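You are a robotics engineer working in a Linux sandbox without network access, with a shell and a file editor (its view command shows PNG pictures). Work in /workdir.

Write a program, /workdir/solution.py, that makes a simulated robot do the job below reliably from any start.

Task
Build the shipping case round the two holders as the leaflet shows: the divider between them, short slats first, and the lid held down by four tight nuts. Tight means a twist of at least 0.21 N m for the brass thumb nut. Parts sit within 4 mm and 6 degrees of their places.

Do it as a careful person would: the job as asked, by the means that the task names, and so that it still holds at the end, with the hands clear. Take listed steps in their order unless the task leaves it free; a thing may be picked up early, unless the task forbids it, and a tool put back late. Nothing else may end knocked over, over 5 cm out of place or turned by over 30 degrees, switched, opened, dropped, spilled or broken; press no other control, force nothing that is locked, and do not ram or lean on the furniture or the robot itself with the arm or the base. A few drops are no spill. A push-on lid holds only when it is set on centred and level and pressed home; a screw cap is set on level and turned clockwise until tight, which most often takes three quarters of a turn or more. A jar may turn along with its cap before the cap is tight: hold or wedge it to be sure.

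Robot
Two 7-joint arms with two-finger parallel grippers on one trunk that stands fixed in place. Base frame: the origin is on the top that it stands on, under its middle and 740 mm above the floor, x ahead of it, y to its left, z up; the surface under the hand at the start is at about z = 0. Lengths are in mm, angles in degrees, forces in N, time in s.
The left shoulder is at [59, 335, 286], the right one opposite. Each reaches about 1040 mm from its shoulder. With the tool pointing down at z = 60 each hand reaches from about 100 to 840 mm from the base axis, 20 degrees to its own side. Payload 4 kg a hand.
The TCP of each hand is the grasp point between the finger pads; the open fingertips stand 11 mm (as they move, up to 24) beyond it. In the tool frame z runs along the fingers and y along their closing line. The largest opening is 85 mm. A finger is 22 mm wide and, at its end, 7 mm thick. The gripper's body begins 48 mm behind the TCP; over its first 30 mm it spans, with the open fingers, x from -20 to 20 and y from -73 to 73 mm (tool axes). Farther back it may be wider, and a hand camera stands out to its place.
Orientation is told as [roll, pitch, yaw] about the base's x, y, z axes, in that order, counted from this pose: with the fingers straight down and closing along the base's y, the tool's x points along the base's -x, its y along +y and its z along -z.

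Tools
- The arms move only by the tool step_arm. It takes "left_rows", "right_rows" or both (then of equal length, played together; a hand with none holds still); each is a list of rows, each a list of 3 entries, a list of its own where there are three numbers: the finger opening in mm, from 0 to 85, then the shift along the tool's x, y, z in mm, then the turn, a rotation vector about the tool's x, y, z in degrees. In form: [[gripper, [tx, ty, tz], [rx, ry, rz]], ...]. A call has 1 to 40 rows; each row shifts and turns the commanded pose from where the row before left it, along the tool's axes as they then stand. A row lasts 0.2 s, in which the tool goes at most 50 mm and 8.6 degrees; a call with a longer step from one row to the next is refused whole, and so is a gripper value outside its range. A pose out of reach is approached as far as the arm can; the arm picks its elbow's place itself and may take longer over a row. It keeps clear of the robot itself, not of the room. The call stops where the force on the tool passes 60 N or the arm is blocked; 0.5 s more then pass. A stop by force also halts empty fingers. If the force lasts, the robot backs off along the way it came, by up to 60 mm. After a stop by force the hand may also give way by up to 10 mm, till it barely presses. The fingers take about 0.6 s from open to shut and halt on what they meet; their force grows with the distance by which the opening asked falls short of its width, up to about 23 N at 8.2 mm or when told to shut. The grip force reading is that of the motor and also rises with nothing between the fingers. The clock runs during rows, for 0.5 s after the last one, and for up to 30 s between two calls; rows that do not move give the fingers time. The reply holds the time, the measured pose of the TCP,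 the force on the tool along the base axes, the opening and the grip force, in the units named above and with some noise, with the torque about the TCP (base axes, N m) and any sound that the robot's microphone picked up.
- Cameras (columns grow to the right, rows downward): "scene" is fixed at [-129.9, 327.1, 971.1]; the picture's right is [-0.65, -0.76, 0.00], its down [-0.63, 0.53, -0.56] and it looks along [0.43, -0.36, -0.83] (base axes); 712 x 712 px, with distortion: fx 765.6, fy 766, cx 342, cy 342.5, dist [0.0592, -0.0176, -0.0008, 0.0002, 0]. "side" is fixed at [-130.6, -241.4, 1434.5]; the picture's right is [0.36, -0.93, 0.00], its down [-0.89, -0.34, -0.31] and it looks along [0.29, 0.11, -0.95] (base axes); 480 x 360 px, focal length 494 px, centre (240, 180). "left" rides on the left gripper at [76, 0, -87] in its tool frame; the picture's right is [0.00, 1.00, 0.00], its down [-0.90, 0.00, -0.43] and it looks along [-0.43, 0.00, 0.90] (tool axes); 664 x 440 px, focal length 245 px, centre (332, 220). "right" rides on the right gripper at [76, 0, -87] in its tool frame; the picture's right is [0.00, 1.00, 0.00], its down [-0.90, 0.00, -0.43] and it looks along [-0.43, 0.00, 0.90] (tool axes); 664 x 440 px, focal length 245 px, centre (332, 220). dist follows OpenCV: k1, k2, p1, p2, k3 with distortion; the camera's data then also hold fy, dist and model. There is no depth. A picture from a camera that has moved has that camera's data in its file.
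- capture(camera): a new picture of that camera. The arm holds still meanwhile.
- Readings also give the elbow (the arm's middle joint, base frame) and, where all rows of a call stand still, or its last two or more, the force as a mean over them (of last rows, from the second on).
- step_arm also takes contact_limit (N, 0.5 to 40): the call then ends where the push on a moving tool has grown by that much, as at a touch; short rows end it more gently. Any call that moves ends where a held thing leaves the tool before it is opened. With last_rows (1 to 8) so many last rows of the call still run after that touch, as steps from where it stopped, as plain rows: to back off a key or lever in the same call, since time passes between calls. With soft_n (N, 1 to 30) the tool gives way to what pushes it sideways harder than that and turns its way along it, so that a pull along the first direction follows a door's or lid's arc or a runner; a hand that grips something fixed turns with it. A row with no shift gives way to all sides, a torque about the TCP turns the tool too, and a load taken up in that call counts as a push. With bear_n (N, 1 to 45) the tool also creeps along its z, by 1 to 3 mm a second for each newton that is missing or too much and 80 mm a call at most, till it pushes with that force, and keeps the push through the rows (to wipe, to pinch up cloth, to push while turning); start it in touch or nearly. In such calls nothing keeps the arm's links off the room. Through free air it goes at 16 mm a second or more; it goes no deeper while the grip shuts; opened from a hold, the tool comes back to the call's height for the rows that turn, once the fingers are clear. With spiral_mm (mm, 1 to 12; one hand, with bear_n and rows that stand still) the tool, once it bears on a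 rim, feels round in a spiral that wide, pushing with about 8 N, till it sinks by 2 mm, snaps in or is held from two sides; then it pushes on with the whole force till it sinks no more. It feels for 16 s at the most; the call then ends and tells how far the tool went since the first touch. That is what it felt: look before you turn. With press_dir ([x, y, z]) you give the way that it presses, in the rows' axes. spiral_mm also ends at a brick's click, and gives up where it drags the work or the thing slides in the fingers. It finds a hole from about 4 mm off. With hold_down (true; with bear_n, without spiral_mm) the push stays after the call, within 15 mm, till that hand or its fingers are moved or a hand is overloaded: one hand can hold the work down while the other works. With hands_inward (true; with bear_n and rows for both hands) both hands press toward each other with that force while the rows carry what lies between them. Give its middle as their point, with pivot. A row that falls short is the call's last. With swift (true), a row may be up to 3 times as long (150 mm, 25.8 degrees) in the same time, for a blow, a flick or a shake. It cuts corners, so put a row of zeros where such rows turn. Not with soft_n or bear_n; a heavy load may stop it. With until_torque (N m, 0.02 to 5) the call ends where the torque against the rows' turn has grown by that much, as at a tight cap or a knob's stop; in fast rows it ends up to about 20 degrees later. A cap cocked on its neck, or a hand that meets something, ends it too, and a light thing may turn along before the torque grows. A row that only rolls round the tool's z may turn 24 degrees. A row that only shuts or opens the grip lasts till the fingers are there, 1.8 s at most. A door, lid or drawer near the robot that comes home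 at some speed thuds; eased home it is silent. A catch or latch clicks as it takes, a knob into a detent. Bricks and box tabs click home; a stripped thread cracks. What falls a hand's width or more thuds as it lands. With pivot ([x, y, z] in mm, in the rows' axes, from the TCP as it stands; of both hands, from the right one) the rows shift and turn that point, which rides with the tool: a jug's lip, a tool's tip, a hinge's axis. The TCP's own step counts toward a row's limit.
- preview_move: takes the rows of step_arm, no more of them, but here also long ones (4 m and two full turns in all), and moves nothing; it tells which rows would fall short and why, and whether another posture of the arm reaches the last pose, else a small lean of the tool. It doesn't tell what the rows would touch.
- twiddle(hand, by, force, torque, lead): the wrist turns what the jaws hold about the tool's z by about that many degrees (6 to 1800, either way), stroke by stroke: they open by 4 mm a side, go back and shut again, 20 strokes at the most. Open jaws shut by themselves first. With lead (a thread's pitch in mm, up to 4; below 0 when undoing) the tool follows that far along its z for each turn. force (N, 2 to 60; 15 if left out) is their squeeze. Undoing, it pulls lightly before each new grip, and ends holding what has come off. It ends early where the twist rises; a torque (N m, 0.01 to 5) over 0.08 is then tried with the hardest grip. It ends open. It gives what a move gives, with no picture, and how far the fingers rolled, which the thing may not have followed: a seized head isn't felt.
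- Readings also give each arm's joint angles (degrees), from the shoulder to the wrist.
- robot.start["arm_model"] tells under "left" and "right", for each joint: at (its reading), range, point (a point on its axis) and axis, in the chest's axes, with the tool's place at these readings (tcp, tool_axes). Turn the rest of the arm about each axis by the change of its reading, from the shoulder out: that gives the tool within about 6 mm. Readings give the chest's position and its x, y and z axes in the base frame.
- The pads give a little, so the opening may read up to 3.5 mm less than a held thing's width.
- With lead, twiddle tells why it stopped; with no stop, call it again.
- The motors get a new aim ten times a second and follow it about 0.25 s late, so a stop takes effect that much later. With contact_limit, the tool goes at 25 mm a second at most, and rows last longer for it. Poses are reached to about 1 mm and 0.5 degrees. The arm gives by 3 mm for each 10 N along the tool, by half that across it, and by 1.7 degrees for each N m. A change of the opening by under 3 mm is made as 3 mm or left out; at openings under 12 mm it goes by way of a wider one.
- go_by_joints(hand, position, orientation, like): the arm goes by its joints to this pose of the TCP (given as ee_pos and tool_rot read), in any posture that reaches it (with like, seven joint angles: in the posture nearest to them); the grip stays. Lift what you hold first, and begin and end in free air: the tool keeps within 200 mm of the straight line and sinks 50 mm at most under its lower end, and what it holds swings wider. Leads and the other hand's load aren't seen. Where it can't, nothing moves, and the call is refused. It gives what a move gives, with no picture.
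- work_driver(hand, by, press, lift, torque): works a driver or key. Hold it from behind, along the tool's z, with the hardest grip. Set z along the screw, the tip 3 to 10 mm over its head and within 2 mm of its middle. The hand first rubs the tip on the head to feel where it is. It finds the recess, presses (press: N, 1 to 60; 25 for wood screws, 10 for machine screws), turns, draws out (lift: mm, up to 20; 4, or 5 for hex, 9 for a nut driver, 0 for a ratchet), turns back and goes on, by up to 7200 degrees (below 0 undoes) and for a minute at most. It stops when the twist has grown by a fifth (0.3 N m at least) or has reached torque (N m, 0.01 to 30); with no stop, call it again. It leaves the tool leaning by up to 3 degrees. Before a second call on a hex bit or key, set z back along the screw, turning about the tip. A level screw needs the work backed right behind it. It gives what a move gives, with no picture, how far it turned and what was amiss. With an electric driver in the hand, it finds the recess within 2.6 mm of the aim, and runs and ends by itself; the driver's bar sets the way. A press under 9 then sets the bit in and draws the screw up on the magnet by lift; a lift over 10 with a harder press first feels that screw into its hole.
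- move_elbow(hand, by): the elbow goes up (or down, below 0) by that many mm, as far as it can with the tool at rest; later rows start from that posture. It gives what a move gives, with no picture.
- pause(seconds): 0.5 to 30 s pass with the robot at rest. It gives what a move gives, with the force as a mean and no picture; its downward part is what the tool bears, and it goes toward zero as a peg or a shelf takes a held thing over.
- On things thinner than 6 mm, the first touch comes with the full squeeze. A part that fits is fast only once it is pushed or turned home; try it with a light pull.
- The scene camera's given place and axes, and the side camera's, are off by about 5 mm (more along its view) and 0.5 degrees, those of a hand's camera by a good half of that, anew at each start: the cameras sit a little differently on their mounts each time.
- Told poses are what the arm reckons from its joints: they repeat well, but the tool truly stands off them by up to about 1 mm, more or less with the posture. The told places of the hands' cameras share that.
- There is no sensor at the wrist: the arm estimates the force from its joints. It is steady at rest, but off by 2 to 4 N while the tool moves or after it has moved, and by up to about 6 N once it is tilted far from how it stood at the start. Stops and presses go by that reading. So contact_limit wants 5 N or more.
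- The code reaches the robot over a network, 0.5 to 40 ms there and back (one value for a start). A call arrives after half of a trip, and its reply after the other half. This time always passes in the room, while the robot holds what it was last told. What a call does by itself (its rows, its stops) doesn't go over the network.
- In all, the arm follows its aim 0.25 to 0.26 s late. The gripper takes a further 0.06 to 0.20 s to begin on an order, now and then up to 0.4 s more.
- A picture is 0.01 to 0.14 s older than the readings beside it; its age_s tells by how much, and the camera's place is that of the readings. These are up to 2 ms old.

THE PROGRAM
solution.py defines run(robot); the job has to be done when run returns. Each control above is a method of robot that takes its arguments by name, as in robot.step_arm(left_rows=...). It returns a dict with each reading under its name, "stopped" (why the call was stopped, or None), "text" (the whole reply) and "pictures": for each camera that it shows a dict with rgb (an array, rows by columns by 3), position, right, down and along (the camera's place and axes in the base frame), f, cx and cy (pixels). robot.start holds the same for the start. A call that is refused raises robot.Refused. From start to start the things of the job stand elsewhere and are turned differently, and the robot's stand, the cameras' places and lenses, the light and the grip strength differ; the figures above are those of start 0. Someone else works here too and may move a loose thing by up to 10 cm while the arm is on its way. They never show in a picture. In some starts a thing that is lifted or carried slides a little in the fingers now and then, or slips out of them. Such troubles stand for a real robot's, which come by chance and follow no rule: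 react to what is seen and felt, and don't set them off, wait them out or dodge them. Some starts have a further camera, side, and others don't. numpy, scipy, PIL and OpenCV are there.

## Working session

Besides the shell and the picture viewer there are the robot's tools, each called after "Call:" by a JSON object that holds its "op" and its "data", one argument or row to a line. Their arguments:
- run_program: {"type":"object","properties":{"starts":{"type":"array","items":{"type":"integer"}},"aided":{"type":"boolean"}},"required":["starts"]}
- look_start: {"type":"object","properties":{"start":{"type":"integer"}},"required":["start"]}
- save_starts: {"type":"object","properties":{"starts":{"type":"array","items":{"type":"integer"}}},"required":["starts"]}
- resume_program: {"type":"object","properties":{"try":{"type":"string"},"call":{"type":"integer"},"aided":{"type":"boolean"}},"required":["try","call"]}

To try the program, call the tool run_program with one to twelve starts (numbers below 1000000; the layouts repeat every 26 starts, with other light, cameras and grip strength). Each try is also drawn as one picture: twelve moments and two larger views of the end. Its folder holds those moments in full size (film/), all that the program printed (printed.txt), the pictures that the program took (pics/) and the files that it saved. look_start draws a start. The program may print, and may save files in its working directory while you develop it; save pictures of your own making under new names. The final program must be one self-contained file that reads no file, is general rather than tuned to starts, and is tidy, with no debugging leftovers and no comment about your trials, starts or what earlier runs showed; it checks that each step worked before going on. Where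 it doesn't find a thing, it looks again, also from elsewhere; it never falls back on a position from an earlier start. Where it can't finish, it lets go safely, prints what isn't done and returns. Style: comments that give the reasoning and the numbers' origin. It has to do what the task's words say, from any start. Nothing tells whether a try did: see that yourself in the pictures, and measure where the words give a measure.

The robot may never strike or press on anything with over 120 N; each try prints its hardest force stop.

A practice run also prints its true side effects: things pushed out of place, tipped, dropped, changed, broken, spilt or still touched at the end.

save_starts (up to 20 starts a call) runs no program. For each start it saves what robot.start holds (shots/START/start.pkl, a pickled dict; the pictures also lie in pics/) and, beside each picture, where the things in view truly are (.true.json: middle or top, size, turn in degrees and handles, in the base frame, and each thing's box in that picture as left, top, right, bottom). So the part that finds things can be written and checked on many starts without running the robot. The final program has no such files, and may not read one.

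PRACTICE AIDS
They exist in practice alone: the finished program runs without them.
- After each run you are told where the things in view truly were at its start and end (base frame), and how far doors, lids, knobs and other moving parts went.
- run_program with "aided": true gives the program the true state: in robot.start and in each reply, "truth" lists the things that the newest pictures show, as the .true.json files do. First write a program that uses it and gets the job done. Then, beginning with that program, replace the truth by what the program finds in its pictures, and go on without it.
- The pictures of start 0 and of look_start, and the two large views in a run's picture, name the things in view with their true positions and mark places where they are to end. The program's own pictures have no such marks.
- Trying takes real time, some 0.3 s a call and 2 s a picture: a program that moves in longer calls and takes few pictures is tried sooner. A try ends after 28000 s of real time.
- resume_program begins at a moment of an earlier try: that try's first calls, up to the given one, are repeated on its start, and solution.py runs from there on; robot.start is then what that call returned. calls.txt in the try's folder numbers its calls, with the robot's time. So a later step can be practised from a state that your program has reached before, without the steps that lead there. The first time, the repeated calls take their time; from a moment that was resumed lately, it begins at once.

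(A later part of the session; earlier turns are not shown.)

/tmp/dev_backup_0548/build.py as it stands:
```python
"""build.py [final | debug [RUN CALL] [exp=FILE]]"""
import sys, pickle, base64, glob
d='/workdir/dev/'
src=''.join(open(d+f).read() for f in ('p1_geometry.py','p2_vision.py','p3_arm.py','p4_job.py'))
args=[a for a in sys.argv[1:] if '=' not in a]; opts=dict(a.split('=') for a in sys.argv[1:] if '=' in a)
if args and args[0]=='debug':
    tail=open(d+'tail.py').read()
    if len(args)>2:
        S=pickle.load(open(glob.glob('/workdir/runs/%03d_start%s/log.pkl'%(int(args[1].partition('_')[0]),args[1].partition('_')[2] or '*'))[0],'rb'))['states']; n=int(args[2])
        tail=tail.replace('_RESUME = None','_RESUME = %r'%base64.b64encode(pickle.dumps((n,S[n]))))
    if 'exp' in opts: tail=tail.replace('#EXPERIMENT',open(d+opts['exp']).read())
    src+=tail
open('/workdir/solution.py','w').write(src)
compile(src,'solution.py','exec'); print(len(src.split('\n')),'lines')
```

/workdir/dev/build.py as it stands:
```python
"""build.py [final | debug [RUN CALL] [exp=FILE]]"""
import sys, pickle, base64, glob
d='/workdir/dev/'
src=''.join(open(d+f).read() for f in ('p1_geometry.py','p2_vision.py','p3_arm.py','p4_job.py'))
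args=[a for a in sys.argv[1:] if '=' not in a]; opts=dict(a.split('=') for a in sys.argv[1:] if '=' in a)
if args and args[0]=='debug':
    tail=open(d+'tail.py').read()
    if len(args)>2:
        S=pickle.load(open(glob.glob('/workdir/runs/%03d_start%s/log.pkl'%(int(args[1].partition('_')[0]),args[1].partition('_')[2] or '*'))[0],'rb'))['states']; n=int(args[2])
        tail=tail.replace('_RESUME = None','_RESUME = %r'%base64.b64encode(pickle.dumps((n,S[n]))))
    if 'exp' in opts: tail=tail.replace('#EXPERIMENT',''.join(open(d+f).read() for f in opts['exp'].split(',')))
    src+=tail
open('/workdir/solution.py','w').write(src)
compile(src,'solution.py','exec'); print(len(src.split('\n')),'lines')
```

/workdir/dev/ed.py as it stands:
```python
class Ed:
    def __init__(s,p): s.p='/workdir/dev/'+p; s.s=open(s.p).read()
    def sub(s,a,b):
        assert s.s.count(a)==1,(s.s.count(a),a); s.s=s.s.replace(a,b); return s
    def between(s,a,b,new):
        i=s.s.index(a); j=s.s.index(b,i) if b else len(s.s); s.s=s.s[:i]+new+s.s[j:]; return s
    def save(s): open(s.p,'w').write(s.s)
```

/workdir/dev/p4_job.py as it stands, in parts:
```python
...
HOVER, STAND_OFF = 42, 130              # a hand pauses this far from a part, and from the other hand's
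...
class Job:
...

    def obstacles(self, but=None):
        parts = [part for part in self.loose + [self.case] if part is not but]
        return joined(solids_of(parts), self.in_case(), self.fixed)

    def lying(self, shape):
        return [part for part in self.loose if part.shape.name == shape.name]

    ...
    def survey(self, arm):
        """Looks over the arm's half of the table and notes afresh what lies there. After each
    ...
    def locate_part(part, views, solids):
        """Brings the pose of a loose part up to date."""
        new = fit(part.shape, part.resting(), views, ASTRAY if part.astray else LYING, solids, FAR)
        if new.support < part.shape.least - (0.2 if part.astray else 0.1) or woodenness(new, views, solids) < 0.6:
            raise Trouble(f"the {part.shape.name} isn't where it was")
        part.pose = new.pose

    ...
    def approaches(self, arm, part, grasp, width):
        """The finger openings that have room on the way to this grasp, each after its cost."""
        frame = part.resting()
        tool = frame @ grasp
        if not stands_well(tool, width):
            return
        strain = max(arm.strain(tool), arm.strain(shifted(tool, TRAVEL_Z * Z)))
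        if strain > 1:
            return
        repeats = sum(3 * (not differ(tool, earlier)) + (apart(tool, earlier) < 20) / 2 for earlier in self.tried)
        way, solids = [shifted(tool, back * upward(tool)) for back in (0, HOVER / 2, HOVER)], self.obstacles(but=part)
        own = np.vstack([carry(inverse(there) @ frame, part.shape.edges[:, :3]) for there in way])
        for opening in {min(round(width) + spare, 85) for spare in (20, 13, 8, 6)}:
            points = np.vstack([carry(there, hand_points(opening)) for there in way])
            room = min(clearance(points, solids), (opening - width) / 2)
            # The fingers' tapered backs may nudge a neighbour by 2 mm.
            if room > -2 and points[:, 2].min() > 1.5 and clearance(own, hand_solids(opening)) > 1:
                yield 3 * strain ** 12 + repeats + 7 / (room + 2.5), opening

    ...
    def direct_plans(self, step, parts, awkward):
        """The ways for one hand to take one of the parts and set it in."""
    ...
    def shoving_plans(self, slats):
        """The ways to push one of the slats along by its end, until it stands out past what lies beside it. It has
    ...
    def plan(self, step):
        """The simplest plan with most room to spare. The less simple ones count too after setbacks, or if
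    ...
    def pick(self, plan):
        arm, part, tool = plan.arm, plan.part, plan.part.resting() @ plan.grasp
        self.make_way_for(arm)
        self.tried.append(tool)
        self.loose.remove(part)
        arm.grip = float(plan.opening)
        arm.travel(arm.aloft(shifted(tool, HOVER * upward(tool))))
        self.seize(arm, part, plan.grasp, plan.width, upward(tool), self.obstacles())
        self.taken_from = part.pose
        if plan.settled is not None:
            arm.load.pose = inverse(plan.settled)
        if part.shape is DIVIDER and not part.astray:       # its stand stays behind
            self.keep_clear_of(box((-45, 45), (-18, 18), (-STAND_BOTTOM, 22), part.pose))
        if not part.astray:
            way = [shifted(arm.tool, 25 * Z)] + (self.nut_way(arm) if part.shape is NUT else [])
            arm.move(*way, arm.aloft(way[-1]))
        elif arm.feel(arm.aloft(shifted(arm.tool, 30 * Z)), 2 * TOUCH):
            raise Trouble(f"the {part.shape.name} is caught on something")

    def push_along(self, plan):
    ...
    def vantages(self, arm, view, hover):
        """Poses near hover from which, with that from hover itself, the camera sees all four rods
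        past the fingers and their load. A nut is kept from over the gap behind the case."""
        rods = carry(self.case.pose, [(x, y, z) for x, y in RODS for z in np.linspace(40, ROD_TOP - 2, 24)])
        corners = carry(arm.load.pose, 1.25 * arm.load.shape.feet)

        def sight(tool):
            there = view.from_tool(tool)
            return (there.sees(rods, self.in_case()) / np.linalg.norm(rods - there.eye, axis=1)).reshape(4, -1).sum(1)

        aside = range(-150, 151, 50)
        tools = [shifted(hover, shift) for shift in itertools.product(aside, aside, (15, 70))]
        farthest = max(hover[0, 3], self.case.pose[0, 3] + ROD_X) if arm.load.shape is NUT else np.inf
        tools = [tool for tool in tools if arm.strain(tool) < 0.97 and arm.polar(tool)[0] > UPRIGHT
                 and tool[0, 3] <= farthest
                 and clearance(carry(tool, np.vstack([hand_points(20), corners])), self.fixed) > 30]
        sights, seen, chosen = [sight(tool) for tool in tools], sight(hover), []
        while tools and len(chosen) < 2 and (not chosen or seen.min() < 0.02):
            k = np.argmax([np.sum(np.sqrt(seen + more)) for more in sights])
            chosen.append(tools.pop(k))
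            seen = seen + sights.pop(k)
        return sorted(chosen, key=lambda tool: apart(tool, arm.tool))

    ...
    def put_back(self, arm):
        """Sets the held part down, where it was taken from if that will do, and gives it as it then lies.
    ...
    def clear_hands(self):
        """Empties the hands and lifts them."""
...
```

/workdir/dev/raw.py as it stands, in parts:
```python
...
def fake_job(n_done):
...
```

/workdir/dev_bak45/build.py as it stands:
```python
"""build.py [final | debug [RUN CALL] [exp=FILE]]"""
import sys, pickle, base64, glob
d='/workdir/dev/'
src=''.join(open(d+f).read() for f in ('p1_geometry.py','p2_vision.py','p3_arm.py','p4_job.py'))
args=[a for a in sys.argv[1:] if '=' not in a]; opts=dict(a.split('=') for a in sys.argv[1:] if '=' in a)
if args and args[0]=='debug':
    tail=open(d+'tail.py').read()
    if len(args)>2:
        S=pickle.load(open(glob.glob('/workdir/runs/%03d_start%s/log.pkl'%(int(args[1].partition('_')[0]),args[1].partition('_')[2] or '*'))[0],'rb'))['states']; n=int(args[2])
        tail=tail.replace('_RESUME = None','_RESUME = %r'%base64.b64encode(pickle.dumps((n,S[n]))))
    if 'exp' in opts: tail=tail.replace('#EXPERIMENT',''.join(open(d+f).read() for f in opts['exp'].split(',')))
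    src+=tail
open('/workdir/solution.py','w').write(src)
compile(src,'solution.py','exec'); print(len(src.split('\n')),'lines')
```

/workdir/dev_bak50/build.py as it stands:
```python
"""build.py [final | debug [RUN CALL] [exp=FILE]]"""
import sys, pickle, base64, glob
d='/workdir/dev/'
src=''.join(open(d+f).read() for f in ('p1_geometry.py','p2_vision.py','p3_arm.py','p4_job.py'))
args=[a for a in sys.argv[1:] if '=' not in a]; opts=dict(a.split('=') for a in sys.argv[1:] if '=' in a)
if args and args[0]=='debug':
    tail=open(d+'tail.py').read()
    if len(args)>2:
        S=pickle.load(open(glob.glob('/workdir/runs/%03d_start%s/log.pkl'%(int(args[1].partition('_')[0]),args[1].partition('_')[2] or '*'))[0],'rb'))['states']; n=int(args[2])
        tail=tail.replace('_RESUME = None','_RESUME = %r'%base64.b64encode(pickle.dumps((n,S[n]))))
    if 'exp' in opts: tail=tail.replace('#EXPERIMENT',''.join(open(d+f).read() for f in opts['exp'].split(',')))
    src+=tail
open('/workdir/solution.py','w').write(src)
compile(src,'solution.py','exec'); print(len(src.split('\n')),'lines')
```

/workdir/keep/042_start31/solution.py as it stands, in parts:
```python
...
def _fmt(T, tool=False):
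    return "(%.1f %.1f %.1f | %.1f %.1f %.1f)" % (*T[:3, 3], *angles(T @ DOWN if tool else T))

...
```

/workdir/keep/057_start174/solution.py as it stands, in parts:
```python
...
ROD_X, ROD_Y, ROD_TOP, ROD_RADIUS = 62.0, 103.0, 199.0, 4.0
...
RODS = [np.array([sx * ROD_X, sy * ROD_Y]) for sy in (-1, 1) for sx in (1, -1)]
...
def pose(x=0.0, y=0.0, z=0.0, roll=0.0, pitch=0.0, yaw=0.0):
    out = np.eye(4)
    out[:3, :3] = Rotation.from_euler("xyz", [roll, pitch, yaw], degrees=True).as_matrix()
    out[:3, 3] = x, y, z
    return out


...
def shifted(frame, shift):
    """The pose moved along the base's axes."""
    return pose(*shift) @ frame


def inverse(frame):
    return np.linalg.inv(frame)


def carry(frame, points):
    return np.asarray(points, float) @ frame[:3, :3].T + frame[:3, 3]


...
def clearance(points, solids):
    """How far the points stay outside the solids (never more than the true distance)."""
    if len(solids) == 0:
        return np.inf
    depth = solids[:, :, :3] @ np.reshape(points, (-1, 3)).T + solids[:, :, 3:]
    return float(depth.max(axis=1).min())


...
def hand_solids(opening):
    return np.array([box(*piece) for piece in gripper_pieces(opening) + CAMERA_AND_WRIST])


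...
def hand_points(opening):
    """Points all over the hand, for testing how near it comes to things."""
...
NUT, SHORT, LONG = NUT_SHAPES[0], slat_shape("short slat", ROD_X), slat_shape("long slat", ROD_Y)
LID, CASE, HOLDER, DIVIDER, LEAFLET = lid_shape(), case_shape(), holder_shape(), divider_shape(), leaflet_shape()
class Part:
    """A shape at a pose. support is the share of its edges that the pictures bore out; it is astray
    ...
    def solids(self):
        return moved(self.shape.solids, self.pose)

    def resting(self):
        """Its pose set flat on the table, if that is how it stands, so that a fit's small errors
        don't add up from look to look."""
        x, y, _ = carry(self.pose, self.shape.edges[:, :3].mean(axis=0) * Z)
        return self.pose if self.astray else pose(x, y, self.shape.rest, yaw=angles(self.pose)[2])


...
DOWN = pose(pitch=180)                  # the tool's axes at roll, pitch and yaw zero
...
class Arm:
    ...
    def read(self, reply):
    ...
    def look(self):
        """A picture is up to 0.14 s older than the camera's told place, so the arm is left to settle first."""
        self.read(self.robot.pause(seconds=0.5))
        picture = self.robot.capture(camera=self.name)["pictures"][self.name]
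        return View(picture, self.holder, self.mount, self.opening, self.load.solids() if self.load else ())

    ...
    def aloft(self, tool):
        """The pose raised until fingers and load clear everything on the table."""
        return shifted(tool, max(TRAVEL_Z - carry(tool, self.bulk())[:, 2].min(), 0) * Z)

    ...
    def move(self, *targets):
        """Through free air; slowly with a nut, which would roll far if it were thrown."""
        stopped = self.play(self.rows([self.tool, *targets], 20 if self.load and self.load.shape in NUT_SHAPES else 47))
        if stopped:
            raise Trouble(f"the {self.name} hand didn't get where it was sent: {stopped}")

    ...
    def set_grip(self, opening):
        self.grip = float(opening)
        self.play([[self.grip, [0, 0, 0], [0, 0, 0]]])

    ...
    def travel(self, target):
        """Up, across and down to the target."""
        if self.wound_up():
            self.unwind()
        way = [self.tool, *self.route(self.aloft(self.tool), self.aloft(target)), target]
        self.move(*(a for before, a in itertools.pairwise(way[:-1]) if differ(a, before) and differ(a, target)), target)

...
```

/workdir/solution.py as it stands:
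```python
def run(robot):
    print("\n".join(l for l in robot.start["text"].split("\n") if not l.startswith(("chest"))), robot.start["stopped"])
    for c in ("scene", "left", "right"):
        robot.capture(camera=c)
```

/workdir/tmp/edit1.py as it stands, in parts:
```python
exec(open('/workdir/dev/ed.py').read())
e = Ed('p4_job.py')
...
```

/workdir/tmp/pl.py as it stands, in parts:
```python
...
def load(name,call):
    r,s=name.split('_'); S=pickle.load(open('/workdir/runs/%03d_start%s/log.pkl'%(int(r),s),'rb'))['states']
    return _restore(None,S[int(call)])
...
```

Call:
{"op": "resume_program", "data": {
  "try": "057_start178",
  "call": 479
}}

```text
start 178: the program ran to its end; ended at 831 s after 3 calls; force stops 1, the hardest at 60 N; side effects: cr long3 is still touched; picture: runs/063_start178/film.png
truly, at the start (base frame, mm): case floor middle [405.0, 40.0, 99.0], turned -90.0 degrees; short slat middle [255.0, -156.0, 14.0], turned -3.0 degrees; short slat middle [238.0, -208.0, 14.0], turned 0.0 degrees; long slat middle [270.0, 225.0, 14.0], turned 7.0 degrees; long slat middle [283.0, 280.0, 14.0], turned 2.0 degrees; short slat middle [246.0, -249.0, 14.0], turned -2.0 degrees; short slat middle [271.0, -299.0, 14.0], turned -4.0 degrees; long slat middle [312.0, 336.0, 14.0], turned 0.0 degrees; long slat middle [300.0, 372.0, 14.0], turned 0.0 degrees; short slat middle [231.0, -344.0, 14.0], turned -2.0 degrees; short slat middle [225.0, -424.0, 14.0], turned 21.0 degrees; long slat middle [299.0, 418.0, 14.0], turned -1.0 degrees; long slat middle [268.0, 510.0, 14.0], turned -8.0 degrees; waxed holder middle [421.0, -173.0, 79.0], turned -74.0 degrees; waxed holder middle [422.0, -317.0, 79.0], turned -88.0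 degrees; card divider middle [481.0, 317.0, 76.0], turned -108.0 degrees
truly, at the end (base frame, mm): case floor middle [404.0, 42.0, 99.0], turned -91.0 degrees; short slat middle [275.0, -143.0, 14.0], turned -2.0 degrees; short slat middle [238.0, -208.0, 14.0], turned 0.0 degrees; long slat middle [270.0, 225.0, 14.0], turned 7.0 degrees; long slat middle [283.0, 280.0, 14.0], turned 2.0 degrees; short slat middle [246.0, -249.0, 14.0], turned -2.0 degrees; short slat middle [271.0, -299.0, 14.0], turned -4.0 degrees; long slat middle [313.0, 342.0, 14.0], turned 2.0 degrees; long slat middle [300.0, 372.0, 13.0], turned 0.0 degrees; short slat middle [231.0, -344.0, 14.0], turned -2.0 degrees; short slat middle [225.0, -424.0, 14.0], turned 21.0 degrees; long slat middle [299.0, 418.0, 14.0], turned -1.0 degrees; long slat middle [268.0, 510.0, 14.0], turned -8.0 degrees; waxed holder middle [403.0, 90.0, 91.0], turned -91.0 degrees; waxed holder middle [402.0, -3.0, 91.0], turned -91.0 degrees; card divider middle [405.0, 43.0, 82.0], turned -1.0 degrees
time: 830.8
left_ee_pos: [321.5, 361.5, 54.4]
left_tool_rot: [-5.0, 19.9, -2.8]
left_ft_force: [1.2, -0.7, 1.7]
left_moment: [0.01, 0.15, -0.06]
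left_grip_width: 22.8
left_gripper_force: 0.0
left_joint angles: [-51.6, 63.7, -73.1, 119.0, 52.6, 71.7, 130.4]
left_elbow: [284.9, 629.9, 478.0]
right_ee_pos: [114.4, -232.3, 522.2]
right_tool_rot: [-15.3, -1.9, -126.0]
right_ft_force: [-0.9, 0.6, -0.9]
right_moment: [-0.06, -0.06, 0.08]
right_grip_width: 43.2
right_gripper_force: 0.0
right_joint angles: [104.4, -29.8, 26.0, 84.4, -2.2, 117.5, -28.3]
right_elbow: [117.0, -528.9, 652.1]
left joints allow a turn about the tool's z of: [70.0, -360.0]
stops so far: 2, the hardest at 60 N
stopped in row 9 (left hand): the force on the tool changed by as much as was asked; the commanded pose now lies on the row's line, as far along as the tool got stopped in row 9 (left hand): the force on the tool changed by as much as was asked; the commanded pose now lies on the row's line, as far along as the tool got
```

```bash
cd /workdir && cat > tmp/edit2.py <<'EOF'
exec(open('/workdir/dev/ed.py').read())
e = Ed('p4_job.py')
e.sub('''        own = np.vstack([carry(inverse(there) @ frame, part.shape.edges[:, :3]) for there in way])
''', '''        # The part's edges and the rods would pass between the hand's points, so they are tested against its solids.
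        thin = np.vstack([carry(frame, part.shape.edges[:, :3]), self.rods()])
        thin = np.vstack([carry(inverse(there), thin) for there in way])
''')
e.sub("clearance(own, hand_solids(opening)) > 1", "clearance(thin, hand_solids(opening)) > 1")
e.sub('''    def obstacles(self, but=None):
''', '''    def rods(self):
        return carry(self.case.pose, [(x, y, z) for x, y in RODS for z in np.linspace(40, ROD_TOP - 2, 24)])

    def obstacles(self, but=None):
''')
e.sub('''        rods = carry(self.case.pose, [(x, y, z) for x, y in RODS for z in np.linspace(40, ROD_TOP - 2, 24)])
        corners = carry(arm.load.pose, 1.25 * arm.load.shape.feet)
''', '''        rods, corners = self.rods(), carry(arm.load.pose, 1.25 * arm.load.shape.feet)
''')
e.sub('''        arm.grip = float(plan.opening)
        arm.travel(shifted(self.tried[-1], HOVER * Z))
        self.locate_part(part, [arm.look()], self.obstacles(but=part))
''', '''        arm.grip = 85.0                 # shut, the fingers would hide the slat
        arm.travel(arm.aloft(self.tried[-1]))
        self.locate_part(part, [arm.look()], self.obstacles(but=part))
        arm.set_grip(plan.opening)
        arm.move(shifted(part.resting() @ plan.grasp, HOVER * Z))
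''')
e.save()
EOF
python3 tmp/edit2.py && python3 dev/build.py && awk 'length>120' solution.py; cat > tmp/t1.py <<'EOF'
exec(open('/workdir/solution.py').read())
tool=pose(427.1,248.2,126.7-8,46.0,0.6,-17.3)@DOWN
case=Part(CASE,pose(405,40))
print('points vs solids',clearance(carry(tool,hand_points(40)),case.solids()))
rods=carry(case.pose,[(x,y,z) for x,y in RODS for z in np.linspace(40,ROD_TOP-2,24)])
for dz in (20,8,0,-20,-50): print(dz,'rods vs hand',clearance(carry(inverse(shifted(tool,dz*Z)),rods),hand_solids(40)), clearance(carry(shifted(tool,dz*Z),hand_points(40)),case.solids()))
print(carry(inverse(shifted(tool,8*Z)),rods[[23,47,71,95]]).round())
EOF
python3 tmp/t1.py; python3 dev/build.py debug
```

```text
1961 lines
points vs solids 5.856466370931173
20 rods vs hand 4.618939586415507 5.856466370931173
8 rods vs hand -3.716503796382 5.856466370931173
0 rods vs hand -9.273466051580357 5.856466370931173
-20 rods vs hand -23.165871689576193 5.856466370931173
-50 rods vs hand -34.71909225584187 2.4431874550235193
[[-130. -147. -255.]
 [ -12. -173. -281.]
 [ -69.  -10. -113.]
 [  50.  -37. -139.]]
2119 lines
```

Call:
{"op": "run_program", "data": {
  "starts": [174,178]
}}

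```text
start 174: the program ran to its end; ended at 1996 s after 1479 calls; force stops 0; side effects: none; picture: runs/064_start174/film.png
truly, at the start (base frame, mm): case floor middle [395.0, -105.0, 99.0], turned -91.0 degrees; short slat middle [242.0, -287.0, 14.0], turned 13.0 degrees; short slat middle [245.0, -347.0, 14.0], turned -2.0 degrees; long slat middle [265.0, 73.0, 14.0], turned -7.0 degrees; long slat middle [300.0, 124.0, 14.0], turned 0.0 degrees; short slat middle [252.0, -393.0, 14.0], turned 0.0 degrees; short slat middle [196.0, -431.0, 14.0], turned -3.0 degrees; long slat middle [217.0, 175.0, 14.0], turned 0.0 degrees; long slat middle [250.0, 224.0, 14.0], turned 6.0 degrees; short slat middle [199.0, -480.0, 14.0], turned 4.0 degrees; short slat middle [244.0, -533.0, 14.0], turned 3.0 degrees; long slat middle [300.0, 276.0, 14.0], turned 3.0 degrees; long slat middle [372.0, 361.0, 14.0], turned 2.0 degrees; waxed holder middle [415.0, -328.0, 79.0], turned -114.0 degrees; waxed holder middle [475.0, -451.0, 79.0], turned -89.0 degrees; card divider middle [458.0, 94.0, 76.0], turned -92.0 degrees
truly, at the end (base frame, mm): case floor middle [394.0, -105.0, 99.0], turned -91.0 degrees; short slat middle [397.0, -1.0, 79.0], turned -1.0 degrees; short slat middle [397.0, -3.0, 25.0], turned -1.0 degrees; long slat middle [333.0, -104.0, 52.0], turned 89.0 degrees; long slat middle [457.0, -105.0, 52.0], turned 89.0 degrees; short slat middle [393.0, -207.0, 25.0], turned -2.0 degrees; short slat middle [391.0, -208.0, 79.0], turned -1.0 degrees; long slat middle [457.0, -105.0, 160.0], turned 89.0 degrees; long slat middle [456.0, -107.0, 106.0], turned 89.0 degrees; short slat middle [393.0, -207.0, 133.0], turned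 -1.0 degrees; short slat middle [396.0, -2.0, 133.0], turned -1.0 degrees; long slat middle [331.0, -102.0, 106.0], turned 89.0 degrees; long slat middle [332.0, -102.0, 160.0], turned 89.0 degrees; waxed holder middle [395.0, -151.0, 91.0], turned -91.0 degrees; waxed holder middle [393.0, -58.0, 91.0], turned -91.0 degrees; card divider middle [394.0, -105.0, 82.0], turned -1.0 degrees
The divider stands 0.3 mm from the middle.
Looking again: the short slat isn't where it was.
Looking again: the short slat slipped out of the fingers.
Looking again: the nut slipped out of the fingers.
A nut stands fast at 0.58 N m, -0.3 mm from its seat.
A nut stands fast at 0.49 N m, 0.0 mm from its seat.
A nut stands fast at 0.34 N m, 0.1 mm from its seat.
Looking again: the nut slipped out of the fingers.
Looking again: the nut slipped out of the fingers.
A nut stands fast at 0.48 N m, 0.3 mm from its seat.
A nut stands fast at 0.49 N m, -0.3 mm from its seat.
A nut stands fast at 0.44 N m, 0.6 mm from its seat.
A nut stands fast at 0.60 N m, -0.3 mm from its seat.
The case is built and its four nuts are tight.
end: real 2588 s, robot 1996 s, 1479 calls, 0 steps left

start 178: the program ran to its end; ended at 1629 s after 1194 calls; force stops 0; side effects: none; picture: runs/064_start178/film.png
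truly, at the start (base frame, mm): case floor middle [405.0, 40.0, 99.0], turned -90.0 degrees; short slat middle [255.0, -156.0, 14.0], turned -3.0 degrees; short slat middle [238.0, -208.0, 14.0], turned 0.0 degrees; long slat middle [270.0, 225.0, 14.0], turned 7.0 degrees; long slat middle [283.0, 280.0, 14.0], turned 2.0 degrees; short slat middle [246.0, -249.0, 14.0], turned -2.0 degrees; short slat middle [271.0, -299.0, 14.0], turned -4.0 degrees; long slat middle [312.0, 336.0, 14.0], turned 0.0 degrees; long slat middle [300.0, 372.0, 14.0], turned 0.0 degrees; short slat middle [231.0, -344.0, 14.0], turned -2.0 degrees; short slat middle [225.0, -424.0, 14.0], turned 21.0 degrees; long slat middle [299.0, 418.0, 14.0], turned -1.0 degrees; long slat middle [268.0, 510.0, 14.0], turned -8.0 degrees; waxed holder middle [421.0, -173.0, 79.0], turned -74.0 degrees; waxed holder middle [422.0, -317.0, 79.0], turned -88.0 degrees; card divider middle [481.0, 317.0, 76.0], turned -108.0 degrees
truly, at the end (base frame, mm): case floor middle [403.0, 44.0, 99.0], turned -91.0 degrees; short slat middle [406.0, 147.0, 25.0], turned 179.0 degrees; short slat middle [406.0, 147.0, 133.0], turned 179.0 degrees; long slat middle [466.0, 44.0, 52.0], turned 89.0 degrees; long slat middle [341.0, 45.0, 52.0], turned 89.0 degrees; short slat middle [402.0, -59.0, 79.0], turned -1.0 degrees; short slat middle [402.0, -60.0, 25.0], turned -1.0 degrees; long slat middle [342.0, 45.0, 106.0], turned 89.0 degrees; long slat middle [466.0, 43.0, 160.0], turned 89.0 degrees; short slat middle [405.0, 147.0, 79.0], turned 179.0 degrees; long slat middle [466.0, 44.0, 106.0], turned 89.0 degrees; long slat middle [340.0, 44.0, 160.0], turned -91.0 degrees; waxed holder middle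 [403.0, 91.0, 91.0], turned -91.0 degrees; waxed holder middle [402.0, -3.0, 91.0], turned -90.0 degrees; card divider middle [403.0, 43.0, 82.0], turned 179.0 degrees; case lid middle [403.0, 45.0, 190.0], turned -91.0 degrees
The divider stands 0.1 mm from the middle.
A nut stands fast at 0.30 N m, -1.1 mm from its seat.
A nut stands fast at 0.30 N m, -1.1 mm from its seat.
A nut stands fast at 0.42 N m, 0.4 mm from its seat.
A nut stands fast at 0.40 N m, 0.2 mm from its seat.
A nut stands fast at 0.31 N m, -0.5 mm from its seat.
A nut stands fast at 0.49 N m, -1.0 mm from its seat.
A nut stands fast at 0.44 N m, 0.1 mm from its seat.
The case is built and its four nuts are tight.
end: real 2350 s, robot 1629 s, 1194 calls, 0 steps left
```

```bash
cd /workdir; uptime; ps aux --sort=-%cpu | head -4 | cut -c1-160; python3 - <<'EOF'
import re,glob,numpy as np
for f in glob.glob('/workdir/runs/064_*/log.txt'):
    R=[]
    for l in open(f):
        m=re.search(r' F \[([^\]]*)\]',l)
        if m: R.append((np.linalg.norm(eval(m.group(1))),l))
    print(f)
    for v,l in sorted(R,reverse=True)[:6]: print('%.0f'%v,re.sub(r' q \[.*?\]','',l)[:200].strip())
EOF
grep -n "plan .*long" runs/064_start178/log.txt | cut -c1-170; grep -A14 "plan .*long.* o2[46]" runs/064_start178/log.txt | grep "^#" | head -6 | cut -c1-220; grep "^==" runs/064_start178/log.txt | awk 'NR%6==0' | cut -c1-60
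```

```text
 04:37:18 up  7:34,  0 users,  load average: 0.14, 0.08, 0.04
USER       PID %CPU %MEM    VSZ   RSS TTY      STAT START   TIME COMMAND
root         1  0.5  0.3  66008 13916 ?        S<Ll Jan03   2:27 /process_api --firecracker-init --addr 0.0.0.0:2024 --max-ws-buffer-size 32768 --block-local-co
root      5385  0.5  0.0      0     0 ?        I    Jan03   1:30 [kdamond.0]
/workdir/runs/064_start178/log.txt
9 #805 t1088.1 r15.7 step_arm right {'right_rows': 14, 'until_torque': 0.25200000000000006} [339.6, -62.8, 206.7] [-0.1, 0.2, 90.4] F [-7.7, -3.9, -1.0] M [0.17, -0.29, 0.09] w 26.0 g22
8 #165 t257.6 r1.7 step_arm right {'right_rows': 5, 'contact_limit': 12.0} [405.2, -41.7, 152.1] [-4.1, 0.3, -179.6] F [-0.9, -0.4, 8.4] M [-0.15, 0.4, 0.09] w 7.7 g22
8 #938 t1235.7 r2.8 step_arm left {'left_rows': 5, 'contact_limit': 8} [466.0, 142.6, 216.3] [-0.5, 0.4, 79.1] F [2.5, 0.6, 8.0] M [-0.06, 0.51, -0.02] w 27.5 g23
7 #651 t875.1 r29.3 step_arm right {'right_rows': 14, 'until_torque': 0.25200000000000006} [466.1, -63.6, 207.5] [-0.1, 0.3, 80.4] F [-1.0, -6.5, 0.0] M [0.28, 0.05, 0.01] w 26.0 g22
6 #841 t1126.8 r2.6 step_arm right {'right_rows': 1} [340.5, -62.5, 208.7] [-0.4, 0.3, 40.0] F [-5.8, 0.1, -1.9] M [0.31, -0.41, 0.12] w 27.5 g23
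6 #882 t1166.5 r4.7 step_arm right {'right_rows': 3, 'until_torque': 0.25200000000000006} [341.1, -63.2, 207.3] [-0.3, -0.1, -58.4] F [-1.9, -5.4, -0.6] M [0.11, -0.04, 0.2] w 27.5 g23
/workdir/runs/064_start174/log.txt
6 #65 t99.0 r1.7 step_arm left {'left_rows': 7, 'contact_limit': 8} [395.9, -105.7, 148.8] [0.2, 0.1, 179.7] F [-1.1, 1.6, 6.2] M [0.3, 0.02, -0.25] w 6.0 g24
6 #1293 t1741.4 r3.4 step_arm right {'right_rows': 5, 'contact_limit': 8} [335.8, -0.9, 216.5] [-0.1, 0.4, 179.0] F [-0.1, 1.0, 6.4] M [-0.14, 0.16, 0.01] w 27.2 g25
6 #1364 t1859.6 r24.5 step_arm left {'left_rows': 14, 'until_torque': 0.25200000000000006} [334.7, -0.6, 208.8] [-0.1, -0.2, -67.8] F [-2.8, 5.3, -0.3] M [-0.07, -0.07, -0.26] w 26.0 g25
5 #1336 t1813.8 r22.3 step_arm left {'left_rows': 14, 'until_torque': 0.25200000000000006} [334.0, 0.7, 209.5] [-0.2, 0.2, -68.0] F [-2.2, 4.9, -0.9] M [0.33, -0.04, -0.19] w 26.0 g25
5 #1000 t1326.5 r2.7 step_arm left {'left_rows': 4, 'contact_limit': 8} [458.1, -4.2, 214.6] [0.2, 0.2, 18.8] F [-1.0, 1.3, 4.9] M [-0.11, -0.09, -0.12] w 27.2 g25
5 #226 t321.4 r1.2 step_arm right {'right_rows': 10, 'contact_limit': 8} [336.5, -335.9, 29.3] [0.2, 20.0, -0.1] F [0.5, 0.1, 5.1] M [0.08, -0.14, 0.14] w 38.4 g0
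309:   plan 0.3s cost 0.8 left long slat  (269.5 225.0 -0.1 | 0.2 -0.1 7.2) tool (274.2 225.5 29.6 | 0.2 19.9 7.3) w18 o38   
345:   plan 0.2s cost 0.9 left long slat  (283.2 280.4 0.1 | 0.1 -0.1 2.5) tool (287.8 280.5 29.8 | 0.1 19.9 2.5) w18 o38   
442:   plan 0.2s cost 1.6 left long slat  (298.6 418.0 0.1 | -0.1 0.1 179.1) tool (303.3 417.9 29.8 | 0.1 19.9 -0.8) w18 o31   
477:   plan 0.2s cost 1.7 left long slat  (311.6 335.9 0.2 | -0.0 0.1 -180.0) tool (316.3 335.9 29.9 | 0.0 19.9 0.0) w18 o24   
578:   plan 0.1s cost 1.1 left long slat  (300.0 372.4 0.0 | 0.1 0.0 180.0) tool (304.6 372.4 29.7 | -0.1 20.0 -0.0) w18 o38   
614:   plan 0.1s cost 2.4 left long slat  (267.9 510.4 0.1 | 0.0 -0.0 172.0) tool (267.9 510.5 27.5 | 0.0 -0.0 172.0) w18 o38   
#378 t511.6 r1.9 step_arm left {'left_rows': 15} [317.2, 336.3, 242.9] [0.0, 20.0, 0.0] F [2.4, -0.2, -0.1] M [0.05, 0.36, -0.21] w 23.1 g0 q [-53, 34, -79, 107, 24, 86, 145]  
#381 t514.3 r0.9 step_arm left {'left_rows': 5} [316.2, 335.3, 71.4] [0.0, 20.2, 0.0] F [0.9, 1.0, 0.2] M [-0.2, 0.07, 0.04] w 23.1 g0 q [-41, 50, -61, 120, 42, 62, 133]  
#384 t518.0 r1.3 step_arm left {'left_rows': 10, 'contact_limit': 8} [316.4, 335.1, 29.6] [-0.1, 20.2, 0.0] F [1.1, -0.6, 0.7] M [0.09, 0.15, -0.17] w 23.1 g0 q [-38, 55, -56, 121, 48, 57, 130]  
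#387 t519.8 r0.4 step_arm left {'left_rows': 1, 'contact_limit': 8} [315.0, 336.5, 28.0] [-0.1, 19.7, 0.0] F [1.6, -0.9, -0.6] M [0.1, 0.28, -0.19] w 23.1 g0 q [-38, 54, -56, 122, 48, 56, 129]  
#388 t520.7 r0.7 step_arm left {'left_rows': 1} [314.9, 336.6, 28.1] [-0.1, 19.7, 0.0] F [1.4, -1.0, -0.7] M [0.15, 0.26, -0.19] w 18.0 g24 q [-38, 54, -56, 122, 48, 56, 129]  
#389 t522.8 r1.8 step_arm left {'left_rows': 7} [314.9, 335.5, 246.7] [-0.1, 19.7, 0.0] F [1.2, -0.3, -2.0] M [-0.03, 0.33, -0.13] w 18.0 g22 q [-54, 34, -80, 107, 24, 86, 145]  
== call 103 real 118s: put_in, 23 steps left, next holder
== call 200 real 225s: put_in, 20 steps left, next short sla
== call 288 real 307s: put_in, 17 steps left, next short sla
== call 377 real 396s: put_in, 14 steps left, next long slat
== call 466 real 489s: put_in, 11 steps left, next long slat
== call 563 real 602s: survey, 8 steps left, next nut
== call 761 real 1200s: insert, 6 steps left, next nut
== call 1033 real 1924s: insert, 4 steps left, next nut
```

```bash
cd /workdir && cat > tmp/edit3.py <<'EOF'
exec(open('/workdir/dev/ed.py').read())
e = Ed('p4_job.py')
e.sub('''            room = min(clearance(points, solids), (opening - width) / 2)
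            # The fingers' tapered backs may nudge a neighbour by 2 mm.
''', '''            # The fingers' tapered backs may nudge a neighbour by 2 mm; their blunt tips have to miss the part.
            room = min(clearance(points, solids) + 2, (opening - width) / 2)
''')
e.sub("if room > -2 and points", "if room > 0 and points")
e.sub("7 / (room + 2.5), opening", "7 / (room + 0.5), opening")
e.save()
EOF
python3 tmp/edit3.py && python3 dev/build.py && awk 'length>120' solution.py; cat > tmp/t2.py <<'EOF'
exec(open('/workdir/dev/raw.py').read())
job=fake_job(6); job.case=Part(CASE,pose(405,40))
for gap in (6,9,12,14,16,18,20,22,25,30):
    job.loose=[Part(LONG,pose(310,336)),Part(LONG,pose(300,336+18+gap))]
    p=job.plan(job.steps[0]); print(gap,round(p.cost,1),p.opening,p.shove,bool(p.meeting))
EOF
python3 tmp/t2.py
cat > dev/e17.py <<'EOF'
# practice only: narrow picks and a push
def experiment(job):
    for arm in job.arms: job.survey(arm)
    step = next(s for s in job.steps if s.shape is LONG)
    def tight():
        ps = job.lying(LONG)
        return sorted(ps, key=lambda p: min(abs(p.pose[1, 3] - q.pose[1, 3]) for q in ps if q is not p))[:2]
    for k in (0, 1):
        plan = min(job.direct_plans(step, [tight()[k]], False), key=lambda p: p.cost)
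        try:
            job.pick(plan); print("picked", plan.opening, round(plan.cost, 1), _fmt(plan.part.pose))
            job.loose.append(job.put_back(plan.arm))
        except Trouble as t: print(t)
        job.clear_hands()
    job.survey(job.arms[1])
    plan = min(job.shoving_plans(tight()), key=lambda p: p.cost)
    print("shove", _fmt(plan.part.pose), plan.shove.round())
    job.push_along(plan)
EOF
python3 dev/build.py debug exp=e17.py
```

```text
1961 lines
6 6.3 6 [-75.  -0.  -0.] False
9 6.3 6 [-75.  -0.  -0.] False
12 5.6 24 None False
14 3.9 26 None False
16 2.4 24 None False
18 2.0 26 None False
20 2.0 26 None False
22 1.5 31 None False
25 1.4 31 None False
30 1.1 38 None False
2137 lines
```

Call:
{"op": "run_program", "data": {
  "starts": [178,152]
}}

```text
start 178: the program ran to its end; ended at 241 s after 137 calls; force stops 0; side effects: none; picture: runs/065_start178/film.png
truly, at the start (base frame, mm): case floor middle [405.0, 40.0, 99.0], turned -90.0 degrees; short slat middle [255.0, -156.0, 14.0], turned -3.0 degrees; short slat middle [238.0, -208.0, 14.0], turned 0.0 degrees; long slat middle [270.0, 225.0, 14.0], turned 7.0 degrees; long slat middle [283.0, 280.0, 14.0], turned 2.0 degrees; short slat middle [246.0, -249.0, 14.0], turned -2.0 degrees; short slat middle [271.0, -299.0, 14.0], turned -4.0 degrees; long slat middle [312.0, 336.0, 14.0], turned 0.0 degrees; long slat middle [300.0, 372.0, 14.0], turned 0.0 degrees; short slat middle [231.0, -344.0, 14.0], turned -2.0 degrees; short slat middle [225.0, -424.0, 14.0], turned 21.0 degrees; long slat middle [299.0, 418.0, 14.0], turned -1.0 degrees; long slat middle [268.0, 510.0, 14.0], turned -8.0 degrees; waxed holder middle [421.0, -173.0, 79.0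], turned -74.0 degrees; waxed holder middle [422.0, -317.0, 79.0], turned -88.0 degrees; card divider middle [481.0, 317.0, 76.0], turned -108.0 degrees
truly, at the end (base frame, mm): case floor middle [405.0, 40.0, 99.0], turned -90.0 degrees; short slat middle [255.0, -156.0, 14.0], turned -3.0 degrees; short slat middle [238.0, -208.0, 14.0], turned 0.0 degrees; long slat middle [270.0, 225.0, 14.0], turned 7.0 degrees; long slat middle [283.0, 280.0, 14.0], turned 2.0 degrees; short slat middle [246.0, -249.0, 14.0], turned -2.0 degrees; short slat middle [271.0, -299.0, 14.0], turned -4.0 degrees; long slat middle [313.0, 331.0, 14.0], turned 0.0 degrees; long slat middle [266.0, 372.0, 14.0], turned 0.0 degrees; short slat middle [231.0, -344.0, 14.0], turned -2.0 degrees; short slat middle [225.0, -424.0, 14.0], turned 21.0 degrees; long slat middle [299.0, 418.0, 14.0], turned -1.0 degrees; long slat middle [268.0, 510.0, 14.0], turned -8.0 degrees; waxed holder middle [421.0, -173.0, 79.0], turned -74.0 degrees; waxed holder middle [422.0, -317.0, 79.0], turned -88.0 degrees; card divider middle [481.0, 317.0, 76.0], turned -108.0 degrees
the long slat slipped out of the fingers
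picked 38 1.4 (299.4 372.1 -0.9 | -0.0 0.0 -180.0)
shove (300.7 372.1 -0.1 | -0.2 -0.0 180.0) [-40.   0.   0.]
end: real 179 s, robot 240 s, 137 calls, 25 steps left

start 152: the program ran to its end; ended at 184 s after 116 calls; force stops 0; side effects: none; picture: runs/065_start152/film.png
truly, at the start (base frame, mm): case floor middle [405.0, 40.0, 99.0], turned -90.0 degrees; short slat middle [255.0, -156.0, 14.0], turned -3.0 degrees; short slat middle [238.0, -208.0, 14.0], turned 0.0 degrees; long slat middle [270.0, 225.0, 14.0], turned 7.0 degrees; long slat middle [283.0, 280.0, 14.0], turned 2.0 degrees; short slat middle [246.0, -249.0, 14.0], turned -2.0 degrees; short slat middle [271.0, -299.0, 14.0], turned -4.0 degrees; long slat middle [312.0, 336.0, 14.0], turned 0.0 degrees; long slat middle [300.0, 372.0, 14.0], turned 0.0 degrees; short slat middle [231.0, -344.0, 14.0], turned -2.0 degrees; short slat middle [225.0, -424.0, 14.0], turned 21.0 degrees; long slat middle [299.0, 418.0, 14.0], turned -1.0 degrees; long slat middle [268.0, 510.0, 14.0], turned -8.0 degrees; waxed holder middle [421.0, -173.0, 79.0], turned -74.0 degrees; waxed holder middle [422.0, -317.0, 79.0], turned -88.0 degrees; card divider middle [481.0, 317.0, 76.0], turned -108.0 degrees
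truly, at the end (base frame, mm): case floor middle [405.0, 40.0, 99.0], turned -90.0 degrees; short slat middle [255.0, -156.0, 14.0], turned -3.0 degrees; short slat middle [238.0, -208.0, 14.0], turned 0.0 degrees; long slat middle [270.0, 225.0, 14.0], turned 7.0 degrees; long slat middle [283.0, 280.0, 14.0], turned 2.0 degrees; short slat middle [246.0, -249.0, 14.0], turned -2.0 degrees; short slat middle [271.0, -299.0, 14.0], turned -4.0 degrees; long slat middle [310.0, 335.0, 14.0], turned 0.0 degrees; long slat middle [266.0, 372.0, 14.0], turned 0.0 degrees; short slat middle [231.0, -344.0, 14.0], turned -2.0 degrees; short slat middle [225.0, -424.0, 14.0], turned 21.0 degrees; long slat middle [299.0, 418.0, 14.0], turned -1.0 degrees; long slat middle [268.0, 510.0, 14.0], turned -8.0 degrees; waxed holder middle [421.0, -173.0, 79.0], turned -74.0 degrees; waxed holder middle [422.0, -317.0, 79.0], turned -88.0 degrees; card divider middle [481.0, 317.0, 76.0], turned -108.0 degrees
picked 26 2.0 (311.3 334.9 -0.9 | -0.0 0.1 180.0)
picked 26 2.8 (311.8 334.3 -1.3 | 0.0 0.1 179.8)
shove (300.7 371.6 -0.2 | 0.0 0.1 179.9) [-40.   0.   0.]
end: real 147 s, robot 183 s, 116 calls, 25 steps left
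```

```bash
cd /workdir && python3 dev/build.py && awk 'length>120' solution.py; mkdir -p dev_bak66; cp dev/p*.py dev_bak66/; cp solution.py dev_bak66/solution_run66.py; diff dev_bak56/solution_run56.py solution.py; rm -rf runs/05[89]_* runs/06[0-5]_*
```

```text
1961 lines
1222a1223,1225
>     def rods(self):
>         return carry(self.case.pose, [(x, y, z) for x, y in RODS for z in np.linspace(40, ROD_TOP - 2, 24)])
> 
1420c1423,1425
<         own = np.vstack([carry(inverse(there) @ frame, part.shape.edges[:, :3]) for there in way])
---
>         # The part's edges and the rods would pass between the hand's points, so they are tested against its solids.
>         thin = np.vstack([carry(frame, part.shape.edges[:, :3]), self.rods()])
>         thin = np.vstack([carry(inverse(there), thin) for there in way])
1423,1426c1428,1431
<             room = min(clearance(points, solids), (opening - width) / 2)
<             # The fingers' tapered backs may nudge a neighbour by 2 mm.
<             if room > -2 and points[:, 2].min() > 1.5 and clearance(own, hand_solids(opening)) > 1:
<                 yield 3 * strain ** 12 + repeats + 7 / (room + 2.5), opening
---
>             # The fingers' tapered backs may nudge a neighbour by 2 mm; their blunt tips have to miss the part.
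>             room = min(clearance(points, solids) + 2, (opening - width) / 2)
>             if room > 0 and points[:, 2].min() > 1.5 and clearance(thin, hand_solids(opening)) > 1:
>                 yield 3 * strain ** 12 + repeats + 7 / (room + 0.5), opening
1606,1607c1611,1612
<         arm.grip = float(plan.opening)
<         arm.travel(shifted(self.tried[-1], HOVER * Z))
---
>         arm.grip = 85.0                 # shut, the fingers would hide the slat
>         arm.travel(arm.aloft(self.tried[-1]))
1608a1614,1615
>         arm.set_grip(plan.opening)
>         arm.move(shifted(part.resting() @ plan.grasp, HOVER * Z))
1659,1660c1666
<         rods = carry(self.case.pose, [(x, y, z) for x, y in RODS for z in np.linspace(40, ROD_TOP - 2, 24)])
<         corners = carry(arm.load.pose, 1.25 * arm.load.shape.feet)
---
>         rods, corners = self.rods(), carry(arm.load.pose, 1.25 * arm.load.shape.feet)
```

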